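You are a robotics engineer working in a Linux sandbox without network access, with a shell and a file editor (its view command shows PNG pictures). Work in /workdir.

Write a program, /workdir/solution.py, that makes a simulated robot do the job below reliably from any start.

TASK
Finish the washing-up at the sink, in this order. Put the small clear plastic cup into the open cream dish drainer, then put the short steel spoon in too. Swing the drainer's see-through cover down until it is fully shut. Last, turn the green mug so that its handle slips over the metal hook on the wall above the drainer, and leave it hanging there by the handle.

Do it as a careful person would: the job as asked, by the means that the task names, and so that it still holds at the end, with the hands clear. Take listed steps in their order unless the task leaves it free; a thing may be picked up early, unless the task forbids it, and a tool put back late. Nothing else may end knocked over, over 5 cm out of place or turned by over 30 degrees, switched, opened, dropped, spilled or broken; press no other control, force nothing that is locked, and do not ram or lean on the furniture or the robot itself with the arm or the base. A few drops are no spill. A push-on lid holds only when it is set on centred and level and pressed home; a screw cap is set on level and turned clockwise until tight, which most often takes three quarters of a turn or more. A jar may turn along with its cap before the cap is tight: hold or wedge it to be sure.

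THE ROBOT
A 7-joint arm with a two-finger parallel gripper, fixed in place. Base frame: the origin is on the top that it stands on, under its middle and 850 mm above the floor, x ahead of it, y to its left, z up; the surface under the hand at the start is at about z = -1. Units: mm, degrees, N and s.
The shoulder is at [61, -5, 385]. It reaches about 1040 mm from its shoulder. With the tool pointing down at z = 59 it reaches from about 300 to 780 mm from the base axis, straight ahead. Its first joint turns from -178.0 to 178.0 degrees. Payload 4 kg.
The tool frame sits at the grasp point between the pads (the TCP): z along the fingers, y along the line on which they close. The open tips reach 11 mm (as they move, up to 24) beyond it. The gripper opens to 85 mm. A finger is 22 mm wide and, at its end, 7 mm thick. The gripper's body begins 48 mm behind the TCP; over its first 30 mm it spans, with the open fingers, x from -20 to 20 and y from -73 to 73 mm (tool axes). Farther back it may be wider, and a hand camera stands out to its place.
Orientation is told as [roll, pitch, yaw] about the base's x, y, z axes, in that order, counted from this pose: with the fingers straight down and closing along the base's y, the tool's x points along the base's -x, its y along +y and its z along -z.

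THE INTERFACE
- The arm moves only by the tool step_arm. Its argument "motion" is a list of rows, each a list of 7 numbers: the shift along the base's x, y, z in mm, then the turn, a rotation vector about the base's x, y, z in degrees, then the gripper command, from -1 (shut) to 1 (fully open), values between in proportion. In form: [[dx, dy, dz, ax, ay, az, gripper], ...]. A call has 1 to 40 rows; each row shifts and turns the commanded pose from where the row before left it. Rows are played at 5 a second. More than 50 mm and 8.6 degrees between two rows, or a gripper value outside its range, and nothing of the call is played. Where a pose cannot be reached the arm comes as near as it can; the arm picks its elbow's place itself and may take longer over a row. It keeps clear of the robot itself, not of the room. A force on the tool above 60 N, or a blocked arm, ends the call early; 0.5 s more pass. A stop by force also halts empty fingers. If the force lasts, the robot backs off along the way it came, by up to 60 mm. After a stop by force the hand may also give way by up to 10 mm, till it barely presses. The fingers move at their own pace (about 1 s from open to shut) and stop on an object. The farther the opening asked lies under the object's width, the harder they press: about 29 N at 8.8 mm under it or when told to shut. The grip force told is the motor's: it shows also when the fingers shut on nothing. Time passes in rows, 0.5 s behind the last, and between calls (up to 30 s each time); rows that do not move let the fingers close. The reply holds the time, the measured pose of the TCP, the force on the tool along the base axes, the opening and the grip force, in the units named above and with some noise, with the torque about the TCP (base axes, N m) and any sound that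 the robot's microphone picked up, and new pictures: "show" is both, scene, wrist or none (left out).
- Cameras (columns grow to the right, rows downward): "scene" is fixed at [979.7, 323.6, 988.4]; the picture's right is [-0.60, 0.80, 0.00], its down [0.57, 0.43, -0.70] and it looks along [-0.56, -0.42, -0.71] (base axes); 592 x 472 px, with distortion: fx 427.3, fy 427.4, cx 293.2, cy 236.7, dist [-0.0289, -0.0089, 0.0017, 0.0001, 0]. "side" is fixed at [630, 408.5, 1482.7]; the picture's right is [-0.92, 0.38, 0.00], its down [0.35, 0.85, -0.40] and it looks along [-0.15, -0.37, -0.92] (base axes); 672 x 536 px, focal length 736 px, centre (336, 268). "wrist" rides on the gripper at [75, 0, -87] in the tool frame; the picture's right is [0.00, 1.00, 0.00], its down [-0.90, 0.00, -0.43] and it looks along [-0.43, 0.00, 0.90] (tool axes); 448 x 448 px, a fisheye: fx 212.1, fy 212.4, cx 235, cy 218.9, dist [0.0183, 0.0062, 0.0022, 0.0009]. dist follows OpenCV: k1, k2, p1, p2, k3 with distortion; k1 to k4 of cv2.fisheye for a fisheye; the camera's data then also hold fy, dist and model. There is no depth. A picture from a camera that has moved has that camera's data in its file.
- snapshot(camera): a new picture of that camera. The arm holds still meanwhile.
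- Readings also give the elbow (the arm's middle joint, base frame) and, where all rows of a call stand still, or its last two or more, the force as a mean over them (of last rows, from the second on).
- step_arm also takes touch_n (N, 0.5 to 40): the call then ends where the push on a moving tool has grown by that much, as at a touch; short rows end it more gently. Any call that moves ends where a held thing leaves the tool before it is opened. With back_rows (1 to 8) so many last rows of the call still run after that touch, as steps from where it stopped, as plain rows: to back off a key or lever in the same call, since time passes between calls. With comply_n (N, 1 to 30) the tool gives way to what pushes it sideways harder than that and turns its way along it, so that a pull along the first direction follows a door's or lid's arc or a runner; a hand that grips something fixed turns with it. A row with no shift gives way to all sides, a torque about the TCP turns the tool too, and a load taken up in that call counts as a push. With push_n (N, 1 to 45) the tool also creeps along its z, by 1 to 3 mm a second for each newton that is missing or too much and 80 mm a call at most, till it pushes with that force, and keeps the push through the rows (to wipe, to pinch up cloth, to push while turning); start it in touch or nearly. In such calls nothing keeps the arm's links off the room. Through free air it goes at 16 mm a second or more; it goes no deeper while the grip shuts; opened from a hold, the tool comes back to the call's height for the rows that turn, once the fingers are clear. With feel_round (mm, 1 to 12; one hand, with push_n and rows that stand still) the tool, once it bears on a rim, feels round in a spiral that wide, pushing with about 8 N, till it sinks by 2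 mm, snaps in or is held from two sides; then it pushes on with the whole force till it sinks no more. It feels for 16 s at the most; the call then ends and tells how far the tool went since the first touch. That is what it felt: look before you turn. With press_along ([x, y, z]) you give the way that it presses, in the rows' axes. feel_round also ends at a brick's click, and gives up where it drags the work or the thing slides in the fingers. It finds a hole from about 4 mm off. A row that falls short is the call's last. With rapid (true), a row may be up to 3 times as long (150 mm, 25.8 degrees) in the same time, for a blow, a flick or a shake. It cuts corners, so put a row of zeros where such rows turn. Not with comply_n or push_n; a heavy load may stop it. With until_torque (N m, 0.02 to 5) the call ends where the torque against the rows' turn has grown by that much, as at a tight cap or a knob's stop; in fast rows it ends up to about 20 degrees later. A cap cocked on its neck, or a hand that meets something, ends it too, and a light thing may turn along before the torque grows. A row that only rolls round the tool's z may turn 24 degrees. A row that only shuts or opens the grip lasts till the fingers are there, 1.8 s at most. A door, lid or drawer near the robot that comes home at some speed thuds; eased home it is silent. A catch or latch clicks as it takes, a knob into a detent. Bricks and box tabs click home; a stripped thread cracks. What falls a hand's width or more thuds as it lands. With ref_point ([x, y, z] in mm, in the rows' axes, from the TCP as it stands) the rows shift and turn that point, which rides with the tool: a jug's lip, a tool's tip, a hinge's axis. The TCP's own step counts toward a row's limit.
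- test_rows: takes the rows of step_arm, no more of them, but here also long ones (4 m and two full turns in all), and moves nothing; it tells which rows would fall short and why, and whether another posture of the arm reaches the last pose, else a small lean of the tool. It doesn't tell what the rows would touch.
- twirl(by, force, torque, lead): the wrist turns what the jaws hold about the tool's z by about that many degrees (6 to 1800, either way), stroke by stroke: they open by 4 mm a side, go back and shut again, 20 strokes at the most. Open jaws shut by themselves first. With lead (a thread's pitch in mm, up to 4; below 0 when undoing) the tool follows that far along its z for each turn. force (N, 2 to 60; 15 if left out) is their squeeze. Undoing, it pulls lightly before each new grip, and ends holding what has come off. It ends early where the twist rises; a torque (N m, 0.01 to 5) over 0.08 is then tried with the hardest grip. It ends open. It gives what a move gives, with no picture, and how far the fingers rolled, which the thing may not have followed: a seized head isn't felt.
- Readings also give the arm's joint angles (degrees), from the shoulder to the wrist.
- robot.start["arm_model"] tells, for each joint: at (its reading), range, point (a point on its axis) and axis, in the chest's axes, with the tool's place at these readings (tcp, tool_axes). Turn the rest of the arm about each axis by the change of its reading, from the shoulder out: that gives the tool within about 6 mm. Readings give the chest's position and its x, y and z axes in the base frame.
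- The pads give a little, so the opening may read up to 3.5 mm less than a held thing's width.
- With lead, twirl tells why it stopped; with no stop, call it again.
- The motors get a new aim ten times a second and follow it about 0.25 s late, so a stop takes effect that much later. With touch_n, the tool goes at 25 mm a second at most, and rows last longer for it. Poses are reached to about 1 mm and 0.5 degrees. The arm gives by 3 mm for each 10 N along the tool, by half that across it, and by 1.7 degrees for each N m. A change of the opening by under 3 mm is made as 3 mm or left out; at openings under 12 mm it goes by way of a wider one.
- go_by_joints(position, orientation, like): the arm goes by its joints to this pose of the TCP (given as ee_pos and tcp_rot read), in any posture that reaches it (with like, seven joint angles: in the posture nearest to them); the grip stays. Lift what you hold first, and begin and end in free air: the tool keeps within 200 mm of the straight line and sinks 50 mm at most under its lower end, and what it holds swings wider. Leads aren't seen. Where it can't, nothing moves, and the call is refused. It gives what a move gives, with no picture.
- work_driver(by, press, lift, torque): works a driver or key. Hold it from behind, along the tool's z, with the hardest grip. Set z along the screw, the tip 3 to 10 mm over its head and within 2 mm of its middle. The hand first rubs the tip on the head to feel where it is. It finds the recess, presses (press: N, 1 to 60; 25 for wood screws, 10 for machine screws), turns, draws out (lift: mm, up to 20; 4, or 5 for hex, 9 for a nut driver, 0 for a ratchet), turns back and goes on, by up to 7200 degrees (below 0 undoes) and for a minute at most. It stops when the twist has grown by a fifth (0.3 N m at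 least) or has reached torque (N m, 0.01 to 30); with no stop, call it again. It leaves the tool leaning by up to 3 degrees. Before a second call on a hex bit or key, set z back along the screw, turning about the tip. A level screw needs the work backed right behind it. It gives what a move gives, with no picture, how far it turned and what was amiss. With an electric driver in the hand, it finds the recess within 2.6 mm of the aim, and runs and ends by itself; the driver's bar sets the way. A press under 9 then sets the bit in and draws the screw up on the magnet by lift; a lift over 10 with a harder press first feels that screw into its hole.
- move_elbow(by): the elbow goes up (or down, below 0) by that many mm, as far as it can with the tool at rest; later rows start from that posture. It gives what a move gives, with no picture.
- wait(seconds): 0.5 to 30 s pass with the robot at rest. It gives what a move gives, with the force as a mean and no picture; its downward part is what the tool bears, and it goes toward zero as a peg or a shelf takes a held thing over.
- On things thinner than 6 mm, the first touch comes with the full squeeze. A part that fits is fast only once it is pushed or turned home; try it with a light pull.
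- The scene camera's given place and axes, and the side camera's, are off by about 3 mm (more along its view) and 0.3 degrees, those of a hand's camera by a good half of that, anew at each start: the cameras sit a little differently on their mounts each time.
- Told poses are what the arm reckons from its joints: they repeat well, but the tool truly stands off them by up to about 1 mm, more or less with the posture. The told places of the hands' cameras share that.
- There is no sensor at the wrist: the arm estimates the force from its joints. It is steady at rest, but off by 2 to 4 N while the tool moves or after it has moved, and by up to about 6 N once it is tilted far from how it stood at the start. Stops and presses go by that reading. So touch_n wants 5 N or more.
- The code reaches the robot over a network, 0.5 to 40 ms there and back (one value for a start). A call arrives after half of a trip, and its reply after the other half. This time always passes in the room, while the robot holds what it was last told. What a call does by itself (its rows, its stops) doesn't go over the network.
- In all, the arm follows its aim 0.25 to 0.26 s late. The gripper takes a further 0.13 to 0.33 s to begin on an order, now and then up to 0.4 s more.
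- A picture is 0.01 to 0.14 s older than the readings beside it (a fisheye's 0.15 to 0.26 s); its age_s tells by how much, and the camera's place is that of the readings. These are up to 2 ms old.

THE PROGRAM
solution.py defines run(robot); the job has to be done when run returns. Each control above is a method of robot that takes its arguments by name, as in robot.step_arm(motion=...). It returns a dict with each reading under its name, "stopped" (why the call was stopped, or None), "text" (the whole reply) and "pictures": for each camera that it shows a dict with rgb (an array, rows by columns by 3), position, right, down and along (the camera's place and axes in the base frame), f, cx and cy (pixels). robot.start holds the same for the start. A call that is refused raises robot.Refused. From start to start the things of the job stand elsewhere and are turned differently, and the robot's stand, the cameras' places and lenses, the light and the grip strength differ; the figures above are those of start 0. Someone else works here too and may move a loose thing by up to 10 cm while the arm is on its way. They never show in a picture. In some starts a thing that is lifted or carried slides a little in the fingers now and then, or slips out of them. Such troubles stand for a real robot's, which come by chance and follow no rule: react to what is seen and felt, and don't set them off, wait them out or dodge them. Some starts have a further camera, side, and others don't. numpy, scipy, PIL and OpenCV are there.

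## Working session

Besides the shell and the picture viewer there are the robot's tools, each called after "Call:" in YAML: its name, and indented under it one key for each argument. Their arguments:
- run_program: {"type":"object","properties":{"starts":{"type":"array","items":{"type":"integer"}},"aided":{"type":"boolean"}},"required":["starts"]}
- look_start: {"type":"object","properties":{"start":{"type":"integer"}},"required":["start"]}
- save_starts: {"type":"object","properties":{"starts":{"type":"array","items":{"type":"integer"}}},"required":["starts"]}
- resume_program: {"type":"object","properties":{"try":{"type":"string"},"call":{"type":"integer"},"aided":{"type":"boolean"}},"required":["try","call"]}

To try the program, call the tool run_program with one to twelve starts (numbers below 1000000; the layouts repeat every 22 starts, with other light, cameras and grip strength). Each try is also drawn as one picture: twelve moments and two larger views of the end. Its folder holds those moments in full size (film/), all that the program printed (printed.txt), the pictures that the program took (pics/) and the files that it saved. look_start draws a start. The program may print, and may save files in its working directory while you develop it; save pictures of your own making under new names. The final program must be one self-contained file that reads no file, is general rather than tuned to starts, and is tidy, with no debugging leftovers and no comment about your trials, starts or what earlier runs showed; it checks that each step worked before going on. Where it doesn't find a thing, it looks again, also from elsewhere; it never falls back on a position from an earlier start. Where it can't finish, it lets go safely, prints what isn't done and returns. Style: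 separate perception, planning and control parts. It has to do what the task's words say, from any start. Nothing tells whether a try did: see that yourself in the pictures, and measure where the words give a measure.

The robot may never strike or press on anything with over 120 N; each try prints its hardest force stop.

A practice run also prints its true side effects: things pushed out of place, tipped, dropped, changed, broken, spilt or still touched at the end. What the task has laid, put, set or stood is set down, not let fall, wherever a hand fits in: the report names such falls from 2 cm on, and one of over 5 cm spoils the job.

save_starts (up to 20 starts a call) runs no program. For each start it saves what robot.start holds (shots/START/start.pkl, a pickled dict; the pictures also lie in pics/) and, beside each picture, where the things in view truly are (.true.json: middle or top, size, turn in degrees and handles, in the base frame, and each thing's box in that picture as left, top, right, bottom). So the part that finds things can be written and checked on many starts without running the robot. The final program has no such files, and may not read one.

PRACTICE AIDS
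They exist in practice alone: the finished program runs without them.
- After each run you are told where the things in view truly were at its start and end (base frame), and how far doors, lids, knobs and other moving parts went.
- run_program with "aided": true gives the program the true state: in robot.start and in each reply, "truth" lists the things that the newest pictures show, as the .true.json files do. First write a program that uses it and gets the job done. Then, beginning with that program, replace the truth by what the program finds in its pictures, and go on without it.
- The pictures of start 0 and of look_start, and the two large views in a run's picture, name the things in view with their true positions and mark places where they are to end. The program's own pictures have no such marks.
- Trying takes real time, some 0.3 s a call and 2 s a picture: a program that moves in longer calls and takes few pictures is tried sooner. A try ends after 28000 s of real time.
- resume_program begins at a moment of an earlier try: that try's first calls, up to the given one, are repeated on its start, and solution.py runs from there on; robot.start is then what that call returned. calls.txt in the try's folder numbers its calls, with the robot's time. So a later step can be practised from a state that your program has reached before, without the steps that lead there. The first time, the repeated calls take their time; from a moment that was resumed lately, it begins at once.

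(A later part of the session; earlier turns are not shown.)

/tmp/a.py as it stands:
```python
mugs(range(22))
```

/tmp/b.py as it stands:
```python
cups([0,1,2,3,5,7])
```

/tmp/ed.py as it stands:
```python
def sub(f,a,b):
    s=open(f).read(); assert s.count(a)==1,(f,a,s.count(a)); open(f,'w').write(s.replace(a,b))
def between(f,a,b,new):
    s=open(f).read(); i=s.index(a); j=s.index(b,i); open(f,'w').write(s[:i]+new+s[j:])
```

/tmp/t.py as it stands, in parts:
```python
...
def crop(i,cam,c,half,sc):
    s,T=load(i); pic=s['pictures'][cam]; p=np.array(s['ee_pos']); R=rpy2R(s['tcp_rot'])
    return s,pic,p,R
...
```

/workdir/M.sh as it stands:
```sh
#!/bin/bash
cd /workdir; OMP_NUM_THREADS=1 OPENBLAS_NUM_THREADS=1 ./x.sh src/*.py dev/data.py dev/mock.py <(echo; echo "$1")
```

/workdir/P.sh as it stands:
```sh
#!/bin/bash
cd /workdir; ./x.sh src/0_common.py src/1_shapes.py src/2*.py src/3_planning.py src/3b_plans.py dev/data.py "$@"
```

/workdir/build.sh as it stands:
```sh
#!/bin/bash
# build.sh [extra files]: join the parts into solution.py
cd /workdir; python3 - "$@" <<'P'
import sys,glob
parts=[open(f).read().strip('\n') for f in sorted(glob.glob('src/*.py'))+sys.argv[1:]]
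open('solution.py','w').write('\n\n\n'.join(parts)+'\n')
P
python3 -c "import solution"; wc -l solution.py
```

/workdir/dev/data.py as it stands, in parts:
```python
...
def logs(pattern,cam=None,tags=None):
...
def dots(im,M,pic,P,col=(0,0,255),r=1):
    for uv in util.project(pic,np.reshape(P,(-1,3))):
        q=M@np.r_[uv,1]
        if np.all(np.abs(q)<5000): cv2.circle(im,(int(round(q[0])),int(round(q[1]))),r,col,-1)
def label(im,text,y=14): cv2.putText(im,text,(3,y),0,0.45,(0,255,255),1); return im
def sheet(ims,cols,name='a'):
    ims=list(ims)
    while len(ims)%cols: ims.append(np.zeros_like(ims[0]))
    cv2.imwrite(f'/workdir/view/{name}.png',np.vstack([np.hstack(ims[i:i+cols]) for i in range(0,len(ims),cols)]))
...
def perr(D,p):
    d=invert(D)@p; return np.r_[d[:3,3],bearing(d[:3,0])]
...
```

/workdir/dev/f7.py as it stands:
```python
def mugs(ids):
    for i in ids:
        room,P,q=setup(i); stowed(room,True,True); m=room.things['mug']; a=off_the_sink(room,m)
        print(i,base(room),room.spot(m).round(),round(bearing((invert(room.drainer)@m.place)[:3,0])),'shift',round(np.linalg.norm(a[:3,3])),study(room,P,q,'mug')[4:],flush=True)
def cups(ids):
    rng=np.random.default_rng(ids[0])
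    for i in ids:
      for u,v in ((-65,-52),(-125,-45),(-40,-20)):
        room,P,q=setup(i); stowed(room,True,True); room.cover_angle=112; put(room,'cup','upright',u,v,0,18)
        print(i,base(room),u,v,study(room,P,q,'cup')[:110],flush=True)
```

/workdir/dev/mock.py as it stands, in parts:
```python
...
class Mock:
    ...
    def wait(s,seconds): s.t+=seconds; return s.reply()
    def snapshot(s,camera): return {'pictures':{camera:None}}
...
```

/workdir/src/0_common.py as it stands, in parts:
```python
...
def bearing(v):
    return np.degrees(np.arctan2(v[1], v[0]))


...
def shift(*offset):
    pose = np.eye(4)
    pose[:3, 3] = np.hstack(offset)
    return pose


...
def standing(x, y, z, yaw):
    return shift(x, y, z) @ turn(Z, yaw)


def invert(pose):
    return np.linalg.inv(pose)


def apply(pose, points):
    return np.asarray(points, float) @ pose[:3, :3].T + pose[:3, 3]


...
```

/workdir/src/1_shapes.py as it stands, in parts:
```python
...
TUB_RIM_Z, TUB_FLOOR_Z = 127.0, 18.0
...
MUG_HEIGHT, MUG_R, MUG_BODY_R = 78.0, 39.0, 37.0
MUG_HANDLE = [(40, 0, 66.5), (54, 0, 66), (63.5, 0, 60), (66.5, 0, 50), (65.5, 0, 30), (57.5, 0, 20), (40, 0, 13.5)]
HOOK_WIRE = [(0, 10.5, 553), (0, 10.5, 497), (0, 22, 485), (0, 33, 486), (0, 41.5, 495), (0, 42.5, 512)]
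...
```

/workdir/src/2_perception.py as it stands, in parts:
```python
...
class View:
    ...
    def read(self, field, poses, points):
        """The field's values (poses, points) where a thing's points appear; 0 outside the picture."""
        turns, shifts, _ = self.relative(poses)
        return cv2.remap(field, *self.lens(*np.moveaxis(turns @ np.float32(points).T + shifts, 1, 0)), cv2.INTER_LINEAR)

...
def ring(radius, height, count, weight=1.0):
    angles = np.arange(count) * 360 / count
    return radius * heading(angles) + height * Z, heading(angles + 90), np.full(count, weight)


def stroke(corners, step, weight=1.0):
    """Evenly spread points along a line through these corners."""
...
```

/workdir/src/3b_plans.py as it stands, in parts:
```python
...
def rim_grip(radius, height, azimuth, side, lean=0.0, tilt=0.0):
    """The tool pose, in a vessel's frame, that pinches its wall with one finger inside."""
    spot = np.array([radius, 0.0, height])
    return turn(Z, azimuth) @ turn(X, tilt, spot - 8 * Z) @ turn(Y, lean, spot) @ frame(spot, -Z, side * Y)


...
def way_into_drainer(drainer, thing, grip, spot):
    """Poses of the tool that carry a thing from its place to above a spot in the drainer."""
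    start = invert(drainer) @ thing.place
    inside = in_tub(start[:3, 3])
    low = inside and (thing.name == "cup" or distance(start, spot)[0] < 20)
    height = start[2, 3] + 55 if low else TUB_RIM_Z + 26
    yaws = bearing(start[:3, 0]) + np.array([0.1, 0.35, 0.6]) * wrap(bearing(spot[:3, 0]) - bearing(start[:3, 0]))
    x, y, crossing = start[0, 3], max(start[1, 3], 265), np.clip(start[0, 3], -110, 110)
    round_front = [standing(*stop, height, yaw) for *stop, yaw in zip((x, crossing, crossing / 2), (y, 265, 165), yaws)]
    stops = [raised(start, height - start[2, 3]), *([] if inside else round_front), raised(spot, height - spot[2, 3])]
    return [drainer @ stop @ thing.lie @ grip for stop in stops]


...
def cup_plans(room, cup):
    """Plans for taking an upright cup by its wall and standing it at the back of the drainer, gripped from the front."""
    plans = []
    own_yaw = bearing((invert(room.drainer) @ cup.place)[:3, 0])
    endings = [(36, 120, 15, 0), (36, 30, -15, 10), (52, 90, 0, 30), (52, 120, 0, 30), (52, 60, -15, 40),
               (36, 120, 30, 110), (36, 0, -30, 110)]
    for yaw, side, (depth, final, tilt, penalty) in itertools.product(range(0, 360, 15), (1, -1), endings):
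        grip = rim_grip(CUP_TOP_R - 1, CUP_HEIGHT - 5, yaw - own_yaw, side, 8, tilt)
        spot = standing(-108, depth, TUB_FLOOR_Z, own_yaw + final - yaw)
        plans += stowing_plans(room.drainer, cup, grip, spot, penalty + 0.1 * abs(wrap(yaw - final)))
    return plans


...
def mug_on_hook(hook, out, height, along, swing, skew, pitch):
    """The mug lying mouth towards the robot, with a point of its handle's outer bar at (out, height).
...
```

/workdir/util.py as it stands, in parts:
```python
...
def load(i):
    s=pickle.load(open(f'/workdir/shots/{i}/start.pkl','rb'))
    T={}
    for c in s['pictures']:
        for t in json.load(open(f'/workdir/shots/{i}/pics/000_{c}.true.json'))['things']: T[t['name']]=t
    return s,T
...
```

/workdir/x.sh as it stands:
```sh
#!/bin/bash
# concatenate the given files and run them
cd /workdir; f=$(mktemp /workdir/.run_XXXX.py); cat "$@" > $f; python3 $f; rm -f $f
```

```bash
cd /workdir && python3 - <<'E'
exec(open('/tmp/ed.py').read())
f='src/3b_plans.py'
sub(f,'''    height = start[2, 3] + 55 if low else TUB_RIM_Z + 26
''','''    under_hood = start[1, 3] < 20
    height = start[2, 3] + (15 if under_hood else 55) if low else TUB_RIM_Z + 26
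''')
sub(f,'(36, 120, 30, 110), (36, 0, -30, 110)]','(36, 120, 30, 110), (36, 0, -30, 110), (36, 150, 40, 140), (36, 15, -40, 140)]')
E
sed -i 's/for u,v in ((-65,-52),(-125,-45),(-40,-20))/for u,v in ((-65,-52),(-125,-45),(-40,-20),(-100,-64))/' dev/f7.py
echo "cups([0,1,2])" > /tmp/a.py; echo "cups([3,5,7])" > /tmp/b.py
cat > two.sh <<'E'
#!/bin/bash
# two.sh files... : runs /tmp/a.py and /tmp/b.py side by side after these files
cd /workdir; (OMP_NUM_THREADS=1 ./P.sh "$@" /tmp/a.py > /tmp/a.txt 2>&1 & OMP_NUM_THREADS=1 ./P.sh "$@" /tmp/b.py > /tmp/b.txt 2>&1; wait); cat /tmp/a.txt /tmp/b.txt | sed 's/  */ /g'
E
chmod +x two.sh; ./two.sh dev/feas.py dev/f7.py
```

```text
0 [-478. 168.] -65 -52 ok direct score 398 pen 112 goal [-108. 36.] -15 2s
0 [-478. 168.] -125 -45 ok direct score 401 pen 112 goal [-108. 36.] -15 1s
0 [-478. 168.] -40 -20 ok direct score 461 pen 113 goal [-108. 36.] -30 2s
0 [-478. 168.] -100 -64 BAD plans 864 pickclear 14 (best 18) allclear 11 seqclear 624 both 8 1s
1 [-428. 218.] -65 -52 ok direct score 393 pen 112 goal [-108. 36.] -15 2s
1 [-428. 218.] -125 -45 ok direct score 308 pen 112 goal [-108. 36.] -15 2s
1 [-428. 218.] -40 -20 ok direct score 454 pen 112 goal [-108. 36.] -15 2s
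1 [-428. 218.] -100 -64 BAD plans 864 pickclear 14 (best 18) allclear 11 seqclear 624 both 8 1s
2 [-428. 268.] -65 -52 ok direct score 393 pen 112 goal [-108. 36.] -15 2s
2 [-428. 268.] -125 -45 ok direct score 381 pen 112 goal [-108. 36.] -15 2s
2 [-428. 268.] -40 -20 ok direct score 455 pen 113 goal [-108. 36.] -30 2s
2 [-428. 268.] -100 -64 BAD plans 864 pickclear 14 (best 18) allclear 11 seqclear 624 both 8 1s
3 [-478. 218.] -65 -52 ok direct score 396 pen 113 goal [-108. 36.] -30 2s
3 [-478. 218.] -125 -45 ok direct score 399 pen 112 goal [-108. 36.] -15 2s
3 [-478. 218.] -40 -20 ok direct score 456 pen 112 goal [-108. 36.] -15 3s
3 [-478. 218.] -100 -64 BAD plans 864 pickclear 14 (best 18) allclear 11 seqclear 624 both 8 1s
5 [-428. 168.] -65 -52 ok direct score 394 pen 112 goal [-108. 36.] -15 2s
5 [-428. 168.] -125 -45 ok direct score 375 pen 112 goal [-108. 36.] -15 2s
5 [-428. 168.] -40 -20 ok direct score 461 pen 112 goal [-108. 36.] -15 2s
5 [-428. 168.] -100 -64 BAD plans 864 pickclear 14 (best 18) allclear 11 seqclear 624 both 8 1s
7 [-478. 269.] -65 -52 ok direct score 397 pen 113 goal [-108. 36.] -30 1s
7 [-478. 269.] -125 -45 ok direct score 395 pen 112 goal [-108. 36.] -15 1s
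7 [-478. 269.] -40 -20 ok direct score 456 pen 113 goal [-108. 36.] -30 2s
7 [-478. 269.] -100 -64 BAD plans 864 pickclear 14 (best 18) allclear 11 seqclear 624 both 8 1s
```

```bash
cd /workdir && sed -i 's/, (36, 150, 40, 140), (36, 15, -40, 140)\]/]/' src/3b_plans.py && ./M.sh "trial(3); trial(7,slip=0.02,seed=1)" && ./build.sh dev/debug.py
```

```text
3 OK  sim 156s cpu 15s [] []
7 BAD sim 211s cpu 40s ['mug lying left [206. 333.   3.]'] ['put_in.take.choose_with_sequel.best', 'put_in.take.choose_with_sequel.best', 'The cup went into the drainer, but may not have been set dow', 'put_in.take.choose_with_sequel.best', 'put_in.take.choose_with_sequel.best', 'The cup went into the drainer, but may not have been set dow', 'hang_mug.take.choose_with_sequel.best', 'hang_mug.take.choose_with_sequel.best']
1778 solution.py
```

Call:
run_program:
  starts: [43,47,51]
  aided: false

```text
start 43: the program ran to its end; ended at 247 s after 111 calls; force stops 0; side effects: none; picture: runs/020_start43/film.png
truly, at the start (base frame, mm): clear plastic cup middle [513.0, 528.0, 44.0], turned 36.0 degrees; dish drainer top [372.0, 177.0, 18.0], turned -45.0 degrees; short steel spoon middle [337.0, 469.0, 7.0], turned 45.0 degrees; drainer cover middle [488.0, 188.0, 421.0], turned to 112.0 degrees (shut 0.0, open 112.0); enamel mug middle [668.0, 405.0, 42.0], turned -59.0 degrees; drainer wall hook top [649.0, 129.0, 486.0], turned -135.0 degrees
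truly, at the end (base frame, mm): clear plastic cup middle [384.0, 130.0, 58.0], turned -6.0 degrees; dish drainer top [373.0, 176.0, 18.0], turned -45.0 degrees; short steel spoon middle [346.0, 209.0, 21.0], turned -21.0 degrees; drainer cover middle [402.0, 275.0, 221.0], turned to -0.0 degrees (shut 0.0, open 112.0); enamel mug middle [640.0, 132.0, 440.0], turned 20.0 degrees; drainer wall hook top [649.0, 129.0, 486.0], turned -135.0 degrees
truly, parts that move: drainer cover turns from 0 (shut) to 112 (open) degrees: 112 at the start, -0 to 112 on the way, -0 at the end; kitchen tap lever turns from 0 (shut) to 80 (open) degrees: 0 at the start, 0 to 0 on the way, 0 at the end
Done: cup and spoon are in the drainer, its cover is shut and the mug hangs on the hook.
end t 247.2 drainer [492.8 184.    0. ] 45.0

start 47: the program ran to its end; ended at 1077 s after 543 calls; force stops 0; side effects: none; picture: runs/020_start47/film.png
truly, at the start (base frame, mm): clear plastic cup middle [684.0, 61.0, 44.0], turned 20.0 degrees; dish drainer top [388.0, -138.0, 18.0], turned -90.0 degrees; short steel spoon middle [570.0, 93.0, 7.0], turned 0.0 degrees; drainer cover middle [478.0, -213.0, 421.0], turned to 112.0 degrees (shut 0.0, open 112.0); enamel mug middle [762.0, -197.0, 42.0], turned -87.0 degrees; drainer wall hook top [550.0, -368.0, 486.0], turned -180.0 degrees
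truly, at the end (base frame, mm): clear plastic cup middle [391.0, -73.0, 49.0], turned 68.0 degrees; dish drainer top [388.0, -138.0, 18.0], turned -90.0 degrees; short steel spoon middle [584.0, 88.0, 7.0], turned 0.0 degrees; drainer cover middle [478.0, -212.0, 421.0], turned to 112.0 degrees (shut 0.0, open 112.0); enamel mug middle [762.0, -197.0, 42.0], turned -87.0 degrees; drainer wall hook top [550.0, -368.0, 486.0], turned -180.0 degrees
truly, parts that move: drainer cover turns from 0 (shut) to 112 (open) degrees: 112 at the start, 112 to 112 on the way, 112 at the end; kitchen tap lever turns from 0 (shut) to 80 (open) degrees: 0 at the start, 0 to 0 on the way, 0 at the end
Mishap: the cup slipped out of the fingers
Mishap: the cup was not found
Mishap: the cup was not found
The cup went into the drainer, but may not have been set down properly: the cup was not found
Mishap: the arm stopped in row 18: the force on the tool changed by as much as was asked; the commanded pose n
Mishap: the arm took another posture
Mishap: the arm stopped in row 18: the force on the tool changed by as much as was asked; the commanded pose n
Mishap: the arm stopped in row 18: the force on the tool changed by as much as was asked; the commanded pose n
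Mishap: the arm stopped in row 18: the force on the tool changed by as much as was asked; the commanded pose n
Mishap: the arm refused a move
Mishap: the arm stopped in row 18: the force on the tool changed by as much as was asked; the commanded pose n
Mishap: the arm refused a move
Mishap: the arm refused a move
Stopped, as the arm refused a move. Not done: putting the spoon into the drainer, making sure that both are in
end t 1076.5 drainer [ 481.4 -218.3    0. ] 0.3

start 51: the program ran to its end; ended at 934 s after 445 calls; force stops 0; side effects: none; picture: runs/020_start51/film.png
truly, at the start (base frame, mm): clear plastic cup middle [453.0, 490.0, 44.0], turned 60.0 degrees; dish drainer top [407.0, 141.0, 18.0], turned -45.0 degrees; short steel spoon middle [373.0, 434.0, 7.0], turned 45.0 degrees; drainer cover middle [524.0, 152.0, 421.0], turned to 112.0 degrees (shut 0.0, open 112.0); enamel mug middle [647.0, 406.0, 42.0], turned -119.0 degrees; drainer wall hook top [684.0, 93.0, 486.0], turned -135.0 degrees
truly, at the end (base frame, mm): clear plastic cup middle [430.0, 103.0, 58.0], turned 75.0 degrees; dish drainer top [408.0, 142.0, 18.0], turned -45.0 degrees; short steel spoon middle [383.0, 174.0, 21.0], turned -20.0 degrees; drainer cover middle [437.0, 240.0, 221.0], turned to -0.0 degrees (shut 0.0, open 112.0); enamel mug middle [675.0, 97.0, 440.0], turned 20.0 degrees; drainer wall hook top [684.0, 93.0, 486.0], turned -135.0 degrees; covered dish drainer middle [507.0, 170.0, 140.0], turned -45.0 degrees
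truly, parts that move: drainer cover turns from 0 (shut) to 112 (open) degrees: 112 at the start, -0 to 112 on the way, -0 at the end; kitchen tap lever turns from 0 (shut) to 80 (open) degrees: 0 at the start, 0 to 0 on the way, 0 at the end; torch gas knob turns from 0 (shut) to 90 (open) degrees: 0 at the start, 0 to 0 on the way, 0 at the end
Mishap: the mug's handle did not catch on the hook
Mishap: the mug's handle did not catch on the hook
Mishap: the mug's handle did not catch on the hook
Mishap: the mug's handle did not catch on the hook
Done: cup and spoon are in the drainer, its cover is shut and the mug hangs on the hook.
end t 933.6 drainer [526.7 149.1   0. ] 44.8
```

```bash
cd /workdir; grep -v '  drainer\|find_thing mug\|find_hook\|open_cover' runs/020_start47/debug.txt | sed 's/take.locate.look_round.look_from/L/; s/put_in://' | cut -c1-170 | sed -n '3,26p;52,75p'; grep REFUSED runs/020_start47/debug.txt | cut -c1-250 | awk 'NR%4==1'
```

```text
# 6 t15 pic 0 cup.L w85.2
     find_thing cup upright 0.35 [206.8 283.2   3. ] yaw 0 (0.1s)
     choose_with_sequel n7 score 530 pen 12 q [ 43  79  82  58 118 -80 -33] grip [23.8 26.7 75.7] [ 0.1 -0.3 -1. ] goal [-108.   36.] -15 (2.0s)
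# 14 t32 pic 1 cup.take w36.3
     track_thing upright 0.48 [205.8 278.9   3. ] yaw 0 (0.0s)
# 16 t35 step cup.take D [229.2 305.3  78.2] F [1.9, 2.1, -2.2] w 36.3 free
# 19 t43 step cup D [-60.1  70.7 229.3] F [1.3, 2.0, -0.7] w 0.0 ['stopped in row 17: the held thing left the tool; the commanded pose is now the m']
Mishap: the cup slipped out of the fingers
# 25 t55 pic 2 cup.L w20.1
     find_thing cup None (0.1s)
# 28 t60 pic 3 cup.L w20.1
     find_thing cup None (3.0s)
# 31 t67 pic 4 cup.L w20.1
     find_thing cup None (0.1s)
# 34 t71 pic 5 cup.L w20.1
     find_thing cup None (3.0s)
# 38 t80 pic 6 cup.L w20.1
     find_thing cup None (0.1s)
# 39 go_by_joints REFUSED it found no way there; nothing moved [70.6, 38.2, 66.8, 142.7, 148.8, -31.0, 64.7] [268.1, -1.7, 175.1] [ 76.  36.  90. 140. 165. -59.  23.] [17
# 40 go_by_joints REFUSED it found no way there; nothing moved [70.6, 38.2, 66.8, 142.7, 148.8, -31.0, 64.7] [268.1, -1.7, 175.1] [ 76.  36.  89. 140. 164. -58.  24.] [17
# 41 go_by_joints REFUSED it found no way there; nothing moved [70.6, 38.2, 66.8, 142.7, 148.8, -31.0, 64.7] [268.1, -1.7, 175.1] [ 76.  36.  88. 140. 164. -57.  26.] [18
# 46 t89 pic 7 cup.L w20.1
     find_thing cup None (2.2s)
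# 53 t104 pic 8 cup.L w20.1
     find_thing cup None (0.1s)
# 110 t234 pic 21 cup.L w20.1
     find_thing cup None (3.2s)
# 113 t246 pic 22 cup.L w20.1
     find_thing cup None (0.1s)
# 116 t250 pic 23 cup.L w20.1
     find_thing cup None (3.3s)
# 121 t270 pic 24 cup.L w20.1
     find_thing cup None (0.1s)
# 125 t276 pic 25 cup.L w20.1
     find_thing cup None (3.3s)
Mishap: the cup was not found
The cup went into the drainer, but may not have been set down properly: the cup was not found
# 129 t286 pic 26 spoon.L w20.1
     find_thing spoon upright 0.37 [ 92.3 311.1   3. ] yaw 89 (1.7s)
     choose_with_sequel n7 score 516 pen 30 q [ 51  64  57  84 139 -60 100] grip [ 8.2  0.  23.2] [-0.3  0.  -1. ] goal [-88. 122.] 25 (2.2s)
# 133 t295 pic 27 spoon.take w26.7
     track_thing upright 0.45 [ 91.8 311.2   3. ] yaw 90 (0.0s)
# 135 t299 step spoon.take D [ 92.1 318.9  36. ] F [-0.6, 1.6, -2.2] w 26.7 free
# 136 t300 step spoon.take D [ 91.8 319.2  29.1] F [-0.4, 2.1, -0.3] w 26.7 touched
     choose n3 score 267 pen 0 q [ 34  54  71 112 137 -63  81]  (0.1s)
# 140 t312 step spoon D [-80.2 125.9 103. ] F [-1.4, 1.8, 2.8] w 15.2 touched
Mishap: the arm stopped in row 18: the force on the tool changed by as much as was asked; the commanded pose now lies on the row's line, as far along as the tool got
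# 144 t324 step free_hand.set_down D [ 92.3 317.7  33.1] F [2.0, 1.0, -1.8] w 14.9 touched
# 39 go_by_joints REFUSED it found no way there; nothing moved [70.6, 38.2, 66.8, 142.7, 148.8, -31.0, 64.7] [268.1, -1.7, 175.1] [ 76.  36.  90. 140. 165. -59.  23.] [174. -24. 250.]
# 399 go_by_joints REFUSED it found no way there; nothing moved [60.3, 7.0, 132.4, 141.7, -13.7, 46.4, 127.4] [173.8, -147.5, 264.3] [ 66.  10. 132. 124.   5.  93. 144.] [ 87. -74. 394.]
# 404 go_by_joints REFUSED it found no way there; nothing moved [59.3, 9.4, 129.4, 132.7, -4.7, 71.1, 137.6] [135.1, -103.7, 317.3] [ 66.  10. 132. 124.   5.  94. 145.] [ 85. -73. 398.]
# 502 go_by_joints REFUSED it found no way there; nothing moved [78.3, 4.8, 148.4, 141.4, -10.2, 45.4, 122.6] [173.4, -147.4, 264.6] [ 82.  10. 142. 134. -14.  80. 140.] [176. -17. 338.]
# 507 go_by_joints REFUSED it found no way there; nothing moved [76.5, 8.5, 142.3, 137.7, -13.0, 63.9, 133.0] [179.5, -79.3, 296.5] [ 82.  10. 142. 134. -14.  81. 140.] [176. -14. 340.]
# 535 go_by_joints REFUSED it found no way there; nothing moved [83.5, 37.2, 99.7, 139.4, -34.6, 75.4, -41.1] [181.6, 99.1, 252.8] [ 89.  12. 104. 136. -15.  93.  -3.] [ 91.  89. 363.]
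# 540 go_by_joints REFUSED it found no way there; nothing moved [86.4, 23.7, 101.6, 137.7, -24.5, 83.9, -21.8] [133.1, 107.0, 309.3] [ 89.  11. 104. 136. -15.  93.  -3.] [ 89.  88. 365.]
```

```bash
cd /workdir && sed -n '/hang_mug/,$p' runs/020_start51/debug.txt | grep -v '  drainer\|find_hook' | sed 's/take.locate.look_round.look_from/L/; s/hang_mug.//' | cut -c1-150 | sed -n '1,36p'; echo; sed -n '/hang_mug/,$p' runs/020_start51/debug.txt | grep -v '  drainer\|find_hook' | sed 's/take.locate.look_round.look_from/L/; s/hang_mug.//' | cut -c1-150 | tail -22
```

```text
# 82 t184 pic 10 look_at_hook.look_from w34.7
     mug_hangs False (0.0s)
# 86 t194 pic 11 measure_hook.look_at_hook.look_from w34.7
     refine_hook [704.4  70.3   1.8] 44.7 0.54 (0.2s)
     refine_hook [697.8  77.4   1.8] 44.7 0.45 (0.4s)
# 91 t207 pic 12 L w34.7
     find_thing mug upright 0.84 [281.6 105.8   3. ] yaw -164 (0.2s)
     choose_with_sequel n5 score 547 pen 9 q [ 46  69  20  37 -13  67 -35] grip [-31.3 -19.7  71.9] [-0.1  0.2 -1. ]  (3.6s)
# 95 t216 pic 13 take w34.7
     track_thing upright 0.89 [280.9 104.2   3. ] yaw -165 (0.1s)
# 97 t220 step take D [306.6 130.9  75.1] F [0.0, -0.2, 0.4] w 34.7 free
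     choose n8 score 264 pen 0 q [ 86  43 119 123  71 -75 -60] grip [-31.3 -19.7  71.9] [-0.1  0.2 -1. ] (20, 28) (0.3s)
# 105 t238 pic 14 present_mug w2.7
     find_mug_grip [-28.6 -21.2  78. ] 129.6 (0.3s)
     choose n8 score 292 pen 5 q [ 88  42 121 118  79 -73 -58] grip [-28.6 -21.2  78. ] [-0.1  0.2 -1. ] (22, 35) (0.4s)
# 109 t244 step thread D [ 71.6 -41.3 538.7] F [0.3, 2.5, -2.4] w 2.7 free
# 110 t246 step thread D [ 71.4 -40.9 500.3] F [0.4, 1.1, -2.5] w 2.7 free
# 111 t249 step thread D [ 71.5 -16.6 500.7] F [0.9, 1.3, -2.4] w 2.7 free
# 112 t251 step thread D [ 71.5 -16.5 539.1] F [-0.7, 1.0, -3.3] w 2.7 free
     choose n8 score 293 pen 5 q [ 88  40 119 118  80 -70 -57] grip [-28.6 -21.2  78. ] [-0.1  0.2 -1. ] (22, 35) (0.3s)
# 115 t254 pic 15 present_mug w2.7
     find_mug_grip [-23.7 -24.9  79.7] 133.2 (0.3s)
     choose n8 score 253 pen 12 q [ 87  37 118 113  87 -70 -61] grip [-23.7 -24.9  79.7] [-0.2  0.2 -1. ] (25, 42) (0.4s)
# 118 t260 step thread D [ 71.2 -48.9 541.6] F [-1.1, 0.4, -3.6] w 2.7 free
# 119 t262 step thread D [ 71.1 -49.1 503.6] F [0.2, 1.9, -3.9] w 2.7 free
# 120 t265 step thread D [ 72.2 -24.8 503.5] F [-0.9, 1.9, -4.3] w 2.7 free
# 121 t267 step thread D [ 72.  -24.9 542.4] F [-0.1, 0.9, -4.0] w 2.7 free
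     choose n8 score 279 pen 12 q [ 89  38 119 114  87 -70 -62] grip [-23.7 -24.9  79.7] [-0.2  0.2 -1. ] (25, 42) (0.3s)
# 125 t271 pic 16 present_mug w2.7
     find_mug_grip [-23.1 -25.9  80.6] 134.3 (0.2s)
     choose n8 score 274 pen 12 q [ 90  35 118 113  88 -68 -60] grip [-23.1 -25.9  80.6] [-0.2  0.2 -1. ] (25, 42) (0.2s)
# 127 t275 step thread D [ 69.9 -38.6 541.7] F [-1.5, 2.0, -2.2] w 2.7 free
# 128 t278 step thread D [ 70.  -38.8 503.5] F [-0.7, 1.9, -1.6] w 2.7 free
# 129 t280 step thread D [ 71.  -14.3 504. ] F [0.6, 0.7, -2.5] w 2.7 free
# 130 t282 step thread D [ 70.6 -14.5 542.1] F [-0.5, 1.1, -3.0] w 2.7 free
     choose n8 score 271 pen 12 q [ 89  36 120 114  88 -71 -59] grip [-23.1 -25.9  80.6] [-0.2  0.2 -1. ] (25, 42) (0.2s)

# 410 t866 pic 48 L w33.9
     find_thing mug upright 0.91 [282.7 123.2   3. ] yaw -154 (0.2s)
     choose_with_sequel n5 score 545 pen 9 q [ 49  67  24  43 -19  64 -24] grip [-31.3 -19.7  71.9] [-0.1  0.2 -1. ]  (6.2s)
# 415 t880 pic 49 take w33.9
     track_thing upright 0.90 [281.8 122.8   3. ] yaw -155 (0.1s)
# 417 t884 step take D [302.2 153.5  74.9] F [-0.6, -0.5, -0.9] w 33.9 free
     choose n8 score 269 pen 5 q [ 89  41 119 116  82 -69 -71] grip [-31.3 -19.7  71.9] [-0.1  0.2 -1. ] (22, 35) (0.3s)
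# 425 t901 pic 50 present_mug w4.3
     find_mug_grip [-30.1 -17.2  74.3] 121.0 (0.3s)
     choose n8 score 290 pen 5 q [ 87  46 122 115  82 -73 -74] grip [-30.1 -17.2  74.3] [-0.1  0.1 -1. ] (22, 35) (0.3s)
# 429 t907 step thread D [ 78.6 -43.8 539.4] F [-1.2, 2.4, -2.5] w 4.3 free
# 430 t909 step thread D [ 78.8 -44.2 501.3] F [-0.8, 1.3, -1.8] w 4.3 free
# 431 t911 step thread D [ 77.9 -41.2 502. ] F [-0.4, 1.2, -2.9] w 4.3 touched
# 433 t916 step D [ 18.3 -92.1 433.7] F [0.5, -1.8, -0.6] w 4.3 free
# 437 go_by_joints REFUSED it found no way there; nothing moved [62.2, 34.0, 96.8, 121.6, 82.1, -92.5, 5.8] [536.0, 204.5, 473.5] [ 72.  39.  72. 123.
# 438 go_by_joints REFUSED it found no way there; nothing moved [62.2, 34.0, 96.8, 121.6, 82.1, -92.5, 5.8] [536.0, 204.5, 473.5] [ 71.  38.  73. 123.
# 439 go_by_joints REFUSED it found no way there; nothing moved [62.2, 34.0, 96.8, 121.6, 82.1, -92.5, 5.8] [536.0, 204.5, 473.5] [ 71.  38.  74. 123.
# 440 go_by_joints REFUSED it found no way there; nothing moved [62.2, 34.0, 96.8, 121.6, 82.1, -92.5, 5.8] [536.0, 204.5, 473.5] [ 70.  38.  76. 123.
# 445 t934 pic 51 look_at_hook.look_from w28.1
     mug_hangs True (0.0s)
Done: cup and spoon are in the drainer, its cover is shut and the mug hangs on the hook.
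end t 933.6 drainer [526.7 149.1   0. ] 44.8
```

```bash
cd /workdir && grep REFUSED runs/020_start51/debug.txt | cut -c60-250 | awk 'NR%4==1'; grep -h 'refine_hook' runs/020_start51/debug.txt | tr -s ' ' | tr '\n' ';'; echo; cat > /tmp/a.py <<'E'
L=list(logs('020_start47','wrist')); ims=[]
for k in (2,3,4,5):
    e=L[k]; im,M=crop(e['pic'],(391,-73,49),130,340); ims.append(label(im,f"{k} eye {apply(invert(e['drainer']),e['pic']['position']).round()}"))
L=list(logs('020_start51','wrist'))
for k in (14,15,16,50):
    e=L[k]; ims.append(label(cv2.resize(e['pic']['rgb'][...,::-1].copy(),(340,340)),e['id'][9:]))
sheet(ims,4)
E
./P.sh /tmp/a.py
```

```text
oved [62.2, 34.0, 96.8, 121.6, 82.1, -92.5, 5.8] [536.0, 204.5, 473.5] [ 72.  39.  72. 123.   2. -80. -12.] [627. 268. 652.]
 refine_hook [704.4 70.3 1.8] 44.7 0.54 (0.2s); refine_hook [697.8 77.4 1.8] 44.7 0.45 (0.4s); refine_hook [704.4 70.3 2.1] 44.7 0.56 (0.2s); refine_hook [697.2 77.2 2.7] 44.7 0.47 (0.4s); refine_hook [706.7 70.5 2.4] 44.7 0.59 (0.2s); refine_hook [700.5 77. 0.9] 44.7 0.50 (0.4s); refine_hook [704.7 70. 1.7] 44.7 0.54 (0.2s); refine_hook [698.6 77.2 1.5] 44.7 0.45 (0.4s); refine_hook [707.2 70.7 2.8] 44.7 0.55 (0.2s); refine_hook [701. 77. 1.3] 44.7 0.49 (0.4s);
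```

View /workdir/view/a.png

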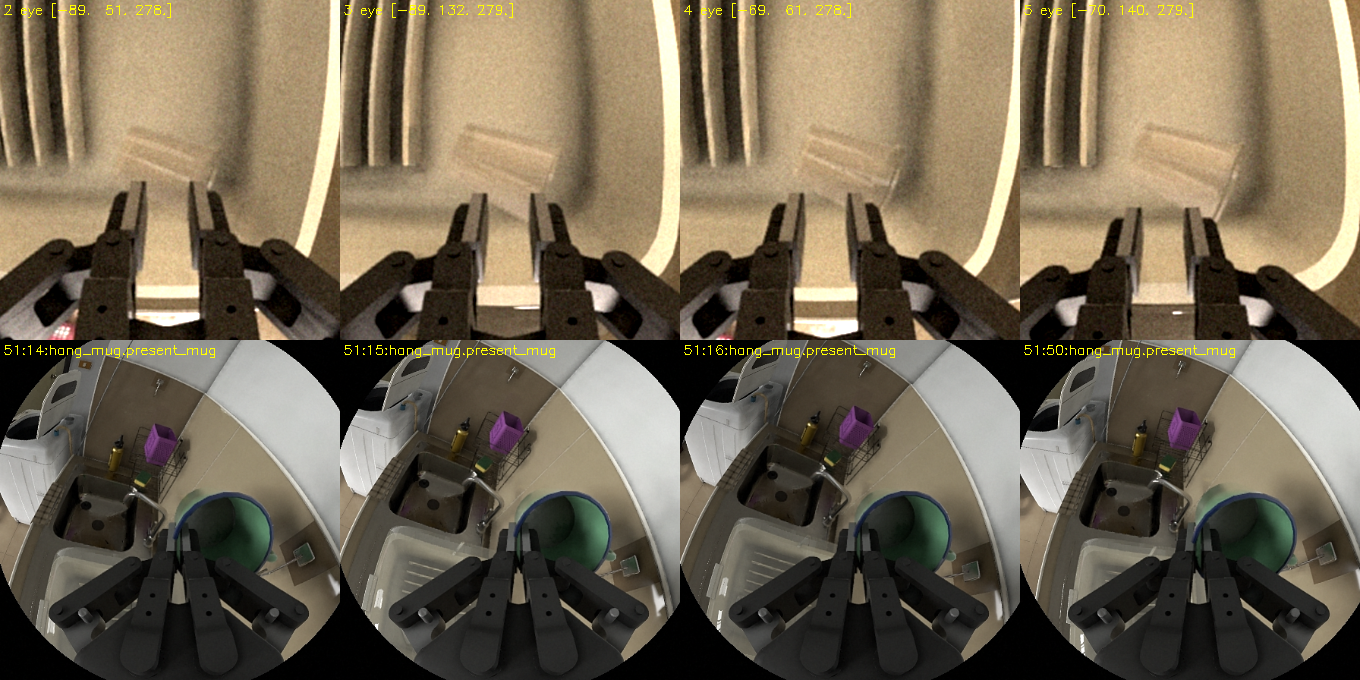

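```bash
cd /workdir && sed -n 103,112p runs/020_start51/calls.txt; cat > solution.py <<'E'
import pickle
def run(robot):
    out={}
    robot.wait(seconds=0.5)
    for c in ('wrist','scene','side'):
        r=robot.snapshot(camera=c); out[c]=r['pictures'][c]
        for t in r['truth']:
            if 'mug' in t['name'] or 'hook' in t['name']: print(c,t)
    r=robot.wait(seconds=0.5); print(r['ee_pos'],r['tcp_rot'],r['gripper_width'])
    pickle.dump((out,r['ee_pos'],r['tcp_rot']),open('o.pkl','wb'))
E
```

```text
103 236.5 s go_by_joints
104 237.5 s wait
105 237.5 s snapshot
106 239.5 s go_by_joints
107 240.3 s go_by_joints
108 241.0 s step_arm
109 243.9 s step_arm
110 246.4 s step_arm
111 249.1 s step_arm
112 251.2 s step_arm
```

Call:
resume_program:
  try: "020_start51"
  call: 110
  aided: true

```text
start 51: the program ran to its end; ended at 249 s after 5 calls; force stops 0; side effects: mug is still touched; picture: runs/021_start51/film.png
truly, at the start (base frame, mm): clear plastic cup middle [453.0, 490.0, 44.0], turned 60.0 degrees; dish drainer top [407.0, 141.0, 18.0], turned -45.0 degrees; short steel spoon middle [373.0, 434.0, 7.0], turned 45.0 degrees; drainer cover middle [524.0, 152.0, 421.0], turned to 112.0 degrees (shut 0.0, open 112.0); enamel mug middle [647.0, 406.0, 42.0], turned -119.0 degrees; drainer wall hook top [684.0, 93.0, 486.0], turned -135.0 degrees
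truly, at the end (base frame, mm): clear plastic cup middle [430.0, 103.0, 58.0], turned 75.0 degrees; dish drainer top [408.0, 142.0, 18.0], turned -45.0 degrees; short steel spoon middle [383.0, 174.0, 21.0], turned -20.0 degrees; drainer cover middle [437.0, 240.0, 221.0], turned to -0.0 degrees (shut 0.0, open 112.0); enamel mug middle [664.0, 149.0, 503.0], turned -59.0 degrees; drainer wall hook top [684.0, 93.0, 486.0], turned -135.0 degrees; covered dish drainer middle [507.0, 170.0, 140.0], turned -45.0 degrees
truly, parts that move: drainer cover turns from 0 (shut) to 112 (open) degrees: 112 at the start, -0 to 112 on the way, -0 at the end; kitchen tap lever turns from 0 (shut) to 80 (open) degrees: 0 at the start, 0 to 0 on the way, 0 at the end
wrist {'name': 'enamel mug', 'centre': [664.0, 149.0, 503.0], 'size': [111.0, 80.0, 78.0], 'yaw': -59.0, 'tilt': 54, 'foot_top_z': [436.0, 570.0]}
wrist {'name': 'drainer wall hook', 'top': [684.0, 93.0, 486.0], 'size': [8.0, 28.0], 'yaw': -135.0}
scene {'name': 'enamel mug', 'centre': [664.0, 149.0, 503.0], 'size': [111.0, 80.0, 78.0], 'yaw': -59.0, 'tilt': 54, 'foot_top_z': [436.0, 570.0]}
scene {'name': 'drainer wall hook', 'top': [684.0, 93.0, 486.0], 'size': [8.0, 28.0], 'yaw': -135.0}
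side {'name': 'enamel mug', 'centre': [664.0, 149.0, 503.0], 'size': [111.0, 80.0, 78.0], 'yaw': -59.0, 'tilt': 54, 'foot_top_z': [436.0, 570.0]}
side {'name': 'drainer wall hook', 'top': [684.0, 93.0, 486.0], 'size': [8.0, 28.0], 'yaw': -135.0}
[605.8, 170.6, 500.5] [53.0, 47.7, -89.9] 2.7
```

```bash
cd /workdir && cat > /tmp/a.py <<'E'
out,ee,rot=pickle.load(open('runs/021_start51/o.pkl','rb')); tool=shift(ee); tool[:3,:3]=Rotation.from_euler('xyz',rot,degrees=True).as_matrix()@np.diag([-1.,1,-1])
Ht=standing(684+26.5*.7071*1,93-26.5*.7071,0,45); He=standing(697.8,77.4,1.8,44.7); print('true hook',Ht[:3,3],'est in true',perr(Ht,He))
m=mug_on_hook(He,27,497,45,0,22,35); print('planned centre',apply(m,(15.5,0,39)),'yaw',bearing(m[:3,0]),'tilt',np.degrees(np.arccos(m[2,2])),'in hook',apply(invert(Ht)@m,(15.5,0,39)),'true',apply(invert(Ht),(664,149,503)))
g0=rim_grip(MUG_R-2,MUG_HEIGHT-6,210,-1,0,-10); g1=rim_grip(MUG_R-2,MUG_HEIGHT-6,210,1,0,-10)
for g in (g0,g1,rim_grip(MUG_R-2,MUG_HEIGHT-6,210,1,0,10),rim_grip(MUG_R-2,MUG_HEIGHT-6,210,-1,0,10)):
    p=tool@invert(g); print(g[:3,3],g[:3,2],'nominal centre',apply(p,(15.5,0,39)),bearing(p[:3,0]),np.degrees(np.arccos(p[2,2])))
ims=[]
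for c,half in (('wrist',110),('scene',50),('side',60)):
    im,M=crop(out[c],(675,120,500),half,480); dots(im,M,out[c],apply(m,np.vstack([stroke(MUG_HANDLE,6)[0],ring(39,78,24)[0]]))); dots(im,M,out[c],apply(He,stroke(HOOK_WIRE,5)[0]),(255,0,0)); ims.append(im)
sheet(ims,3)
E
./P.sh /tmp/a.py
```

```text
true hook [702.7  74.3   0. ] est in true [-1.3  5.7  1.8 -0.3]
planned centre [663.5 146.  495.4] yaw -67.3 tilt 55.00000000000001 in hook [ 23.   78.5 495.4] true [ 25.5  80.2 503. ]
[-31.3 -19.7  71.9] [-0.1  0.2 -1. ] nominal centre [661.2 146.8 506.1] -62.76347117799529 58.17602828949167
[-31.3 -19.7  71.9] [-0.1  0.2 -1. ] nominal centre [600.3 222.4 469.6] 126.38647497359389 74.30954008493825
[-32.7 -17.3  71.9] [ 0.1 -0.2 -1. ] nominal centre [602.5 217.7 462.1] 117.23652882200471 58.17602828949167
[-32.7 -17.3  71.9] [ 0.1 -0.2 -1. ] nominal centre [663.3 153.8 511.4] -53.613525026406116 74.30954008493825
```

View /workdir/view/a.png

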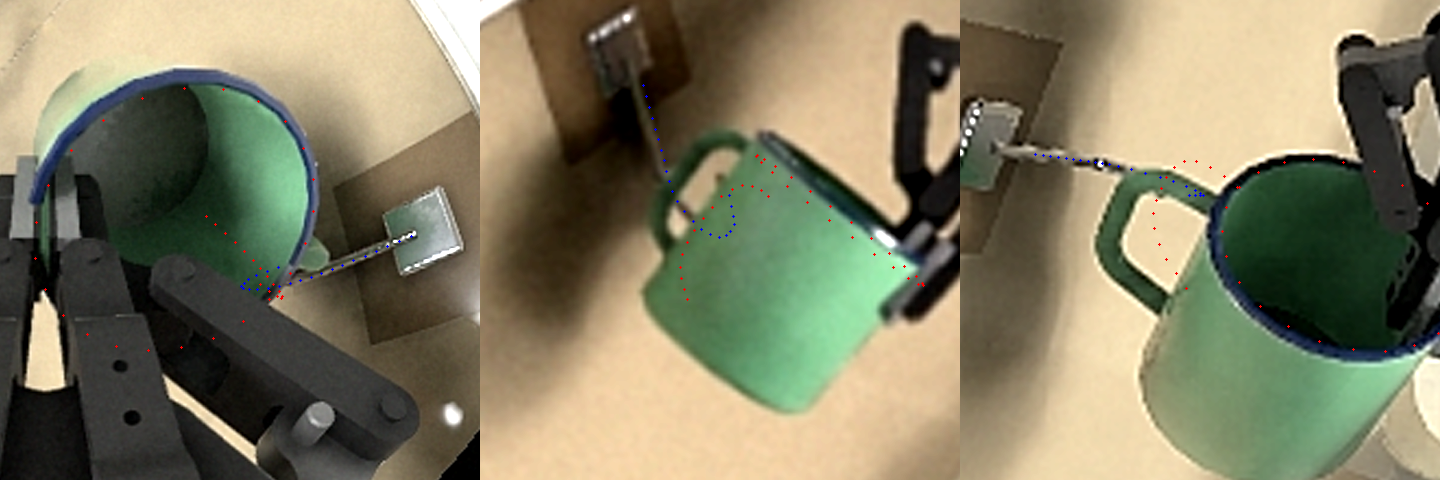

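```bash
cd /workdir && cat > dev/g1.py <<'E'
import re
def truehook(run):
    t=open(f'runs/{run}/printed.txt').read() if False else None
rows=[]
for e in logs('01[78]_*','wrist',['hang_mug.present_mug']):
    h=e['T']['drainer wall hook']; H=standing(h['top'][0],h['top'][1],0,h['yaw']+180)@shift(0,-26.5,0)
    run=e['id'].split(':')[0]; txt=open(f'runs/{run}/debug.txt').read() if glob.glob(f'runs/{run}/debug.txt') else open(f'runs/{run}/printed.txt').read()
    print(e['id'][:14],'hook err',perr(H,e['hook'])[:3],'w',e['w'],[(l.split()[-1][:5],re.findall(r'[-\d.]+',l.split(' D ')[1])[1:3]) for l in txt.split('\n') if 'hang_mug.thread' in l and ' D ' in l][:3])
E
./P.sh dev/g1.py | tr -d "'" | sed 's/  */ /g'; grep -h 'thread' runs/019_*/debug.txt | awk '{print $NF, $(NF-1)}' | paste - - - | sort | uniq -c; grep -l find_mug_grip dev/*.py
```

```text
017_start0:15: hook err [-0. 1.9 1.5] w 8.1 [(free, [-48.1, 535.2]), (free, [-48.5, 497.5]), (touch, [-45.7, 497.6])]
017_start10:14 hook err [-2.2 -2.4 1.1] w 4.1 [(free, [-75.5, 578.3]), (free, [-75.4, 540.7]), (touch, [-65.9, 540.9])]
017_start11:15 hook err [-1.9 0.1 1.2] w 6.3 [(free, [-50.3, 537.4]), (free, [-49.9, 499.6]), (touch, [-45.7, 499.2])]
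017_start12:13 hook err [-1. -2.2 1. ] w 6.4 [(free, [-91.9, 581.3]), (free, [-90.7, 543.7]), (touch, [-89.2, 544.])]
017_start13:13 hook err [ 0.6 -4.9 2.6] w 2.7 [(free, [-82.9, 582.9]), (free, [-82.4, 544.9]), (touch, [-72.3, 545.6])]
017_start14:14 hook err [ 3.2 -3.2 -0.7] w 5.6 [(free, [-84.5, 580.8]), (free, [-84.2, 542.]), (touch, [-77.2, 542.5])]
017_start15:15 hook err [ 1.6 -1.8 -0.6] w 7.3 [(free, [-63.4, 575.3]), (free, [-63.5, 537.9]), (free, [-39.4, 537.5])]
017_start15:16 hook err [ 1.6 -1.8 -0.6] w 7.3 [(free, [-63.4, 575.3]), (free, [-63.5, 537.9]), (free, [-39.4, 537.5])]
017_start15:17 hook err [ 1.6 -1.8 -0.6] w 7.3 [(free, [-63.4, 575.3]), (free, [-63.5, 537.9]), (free, [-39.4, 537.5])]
017_start15:18 hook err [ 1.6 -1.8 -0.6] w 7.3 [(free, [-63.4, 575.3]), (free, [-63.5, 537.9]), (free, [-39.4, 537.5])]
017_start15:19 hook err [ 1.6 -1.8 -0.6] w 7.3 [(free, [-63.4, 575.3]), (free, [-63.5, 537.9]), (free, [-39.4, 537.5])]
017_start15:24 hook err [ 1.6 -2.1 -0.4] w 2.8 [(free, [-63.4, 575.3]), (free, [-63.5, 537.9]), (free, [-39.4, 537.5])]
017_start16:15 hook err [-0.2 -1. 1.3] w 6.7 [(free, [-64.1, 530.3]), (free, [-63.8, 492.6]), (touch, [-54.5, 492.2])]
017_start17:13 hook err [-0.1 0.1 2.7] w 2.9 [(free, [-76.8, 582.9]), (free, [-77.2, 546.6]), (touch, [-74.2, 546.4])]
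017_start7:13: hook err [ 2.3 -2.8 0.5] w 4.8 [(free, [-91., 581.]), (free, [-90.7, 542.5]), (touch, [-79.1, 542.8])]
017_start8:21: hook err [-1.2 -1.4 0.7] w 3.2 [(free, [-97.2, 577.]), (free, [-97.3, 539.7]), (touch, [-94.8, 540.4])]
017_start9:18: hook err [-0.7 1.5 0.9] w 7.5 [(free, [-92.7, 580.7]), (free, [-91.7, 542.9]), (touch, [-86.1, 542.1])]
018_start32:17 hook err [-0.6 -1.8 -0.9] w 5.6 [(free, [-85.4, 578.6]), (free, [-85.5, 540.8]), (touch, [-78., 540.9])]
018_start33:16 hook err [ 1.5 -1.7 0.4] w 2.9 [(free, [-57.2, 529.9]), (free, [-56.2, 491.3]), (touch, [-50.6, 491.6])]
018_start36:17 hook err [ 0.1 -1.2 -0.2] w 2.9 [(free, [-82.2, 578.2]), (free, [-82.6, 542.4]), (touch, [-79., 543.1])]
018_start37:19 hook err [ 1.5 -3.2 0.8] w 3.2 [(free, [-150.3, 582.5]), (free, [-150.1, 543.6]), (touch, [-136.8, 544.4])]
      4 free 2.7	free 2.7	free 2.7
      1 free 2.7	free 2.7	touched 2.7
      2 free 2.8	free 2.8	touched 2.8
      1 free 2.9	free 2.9	touched 2.9
      1 free 4.0	touched 4.0	touched 4.0
      1 free 4.3	free 4.3	touched 4.3
      1 free 4.7	free 4.7	touched 4.7
      1 free 5.2	free 5.2	touched 5.2
      2 free 7.1	free 7.1	touched 7.1
      1 free 8.0	free 8.0	touched 8.0
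dev/debug.py
dev/mock.py
dev/p26.py
dev/p30.py
```

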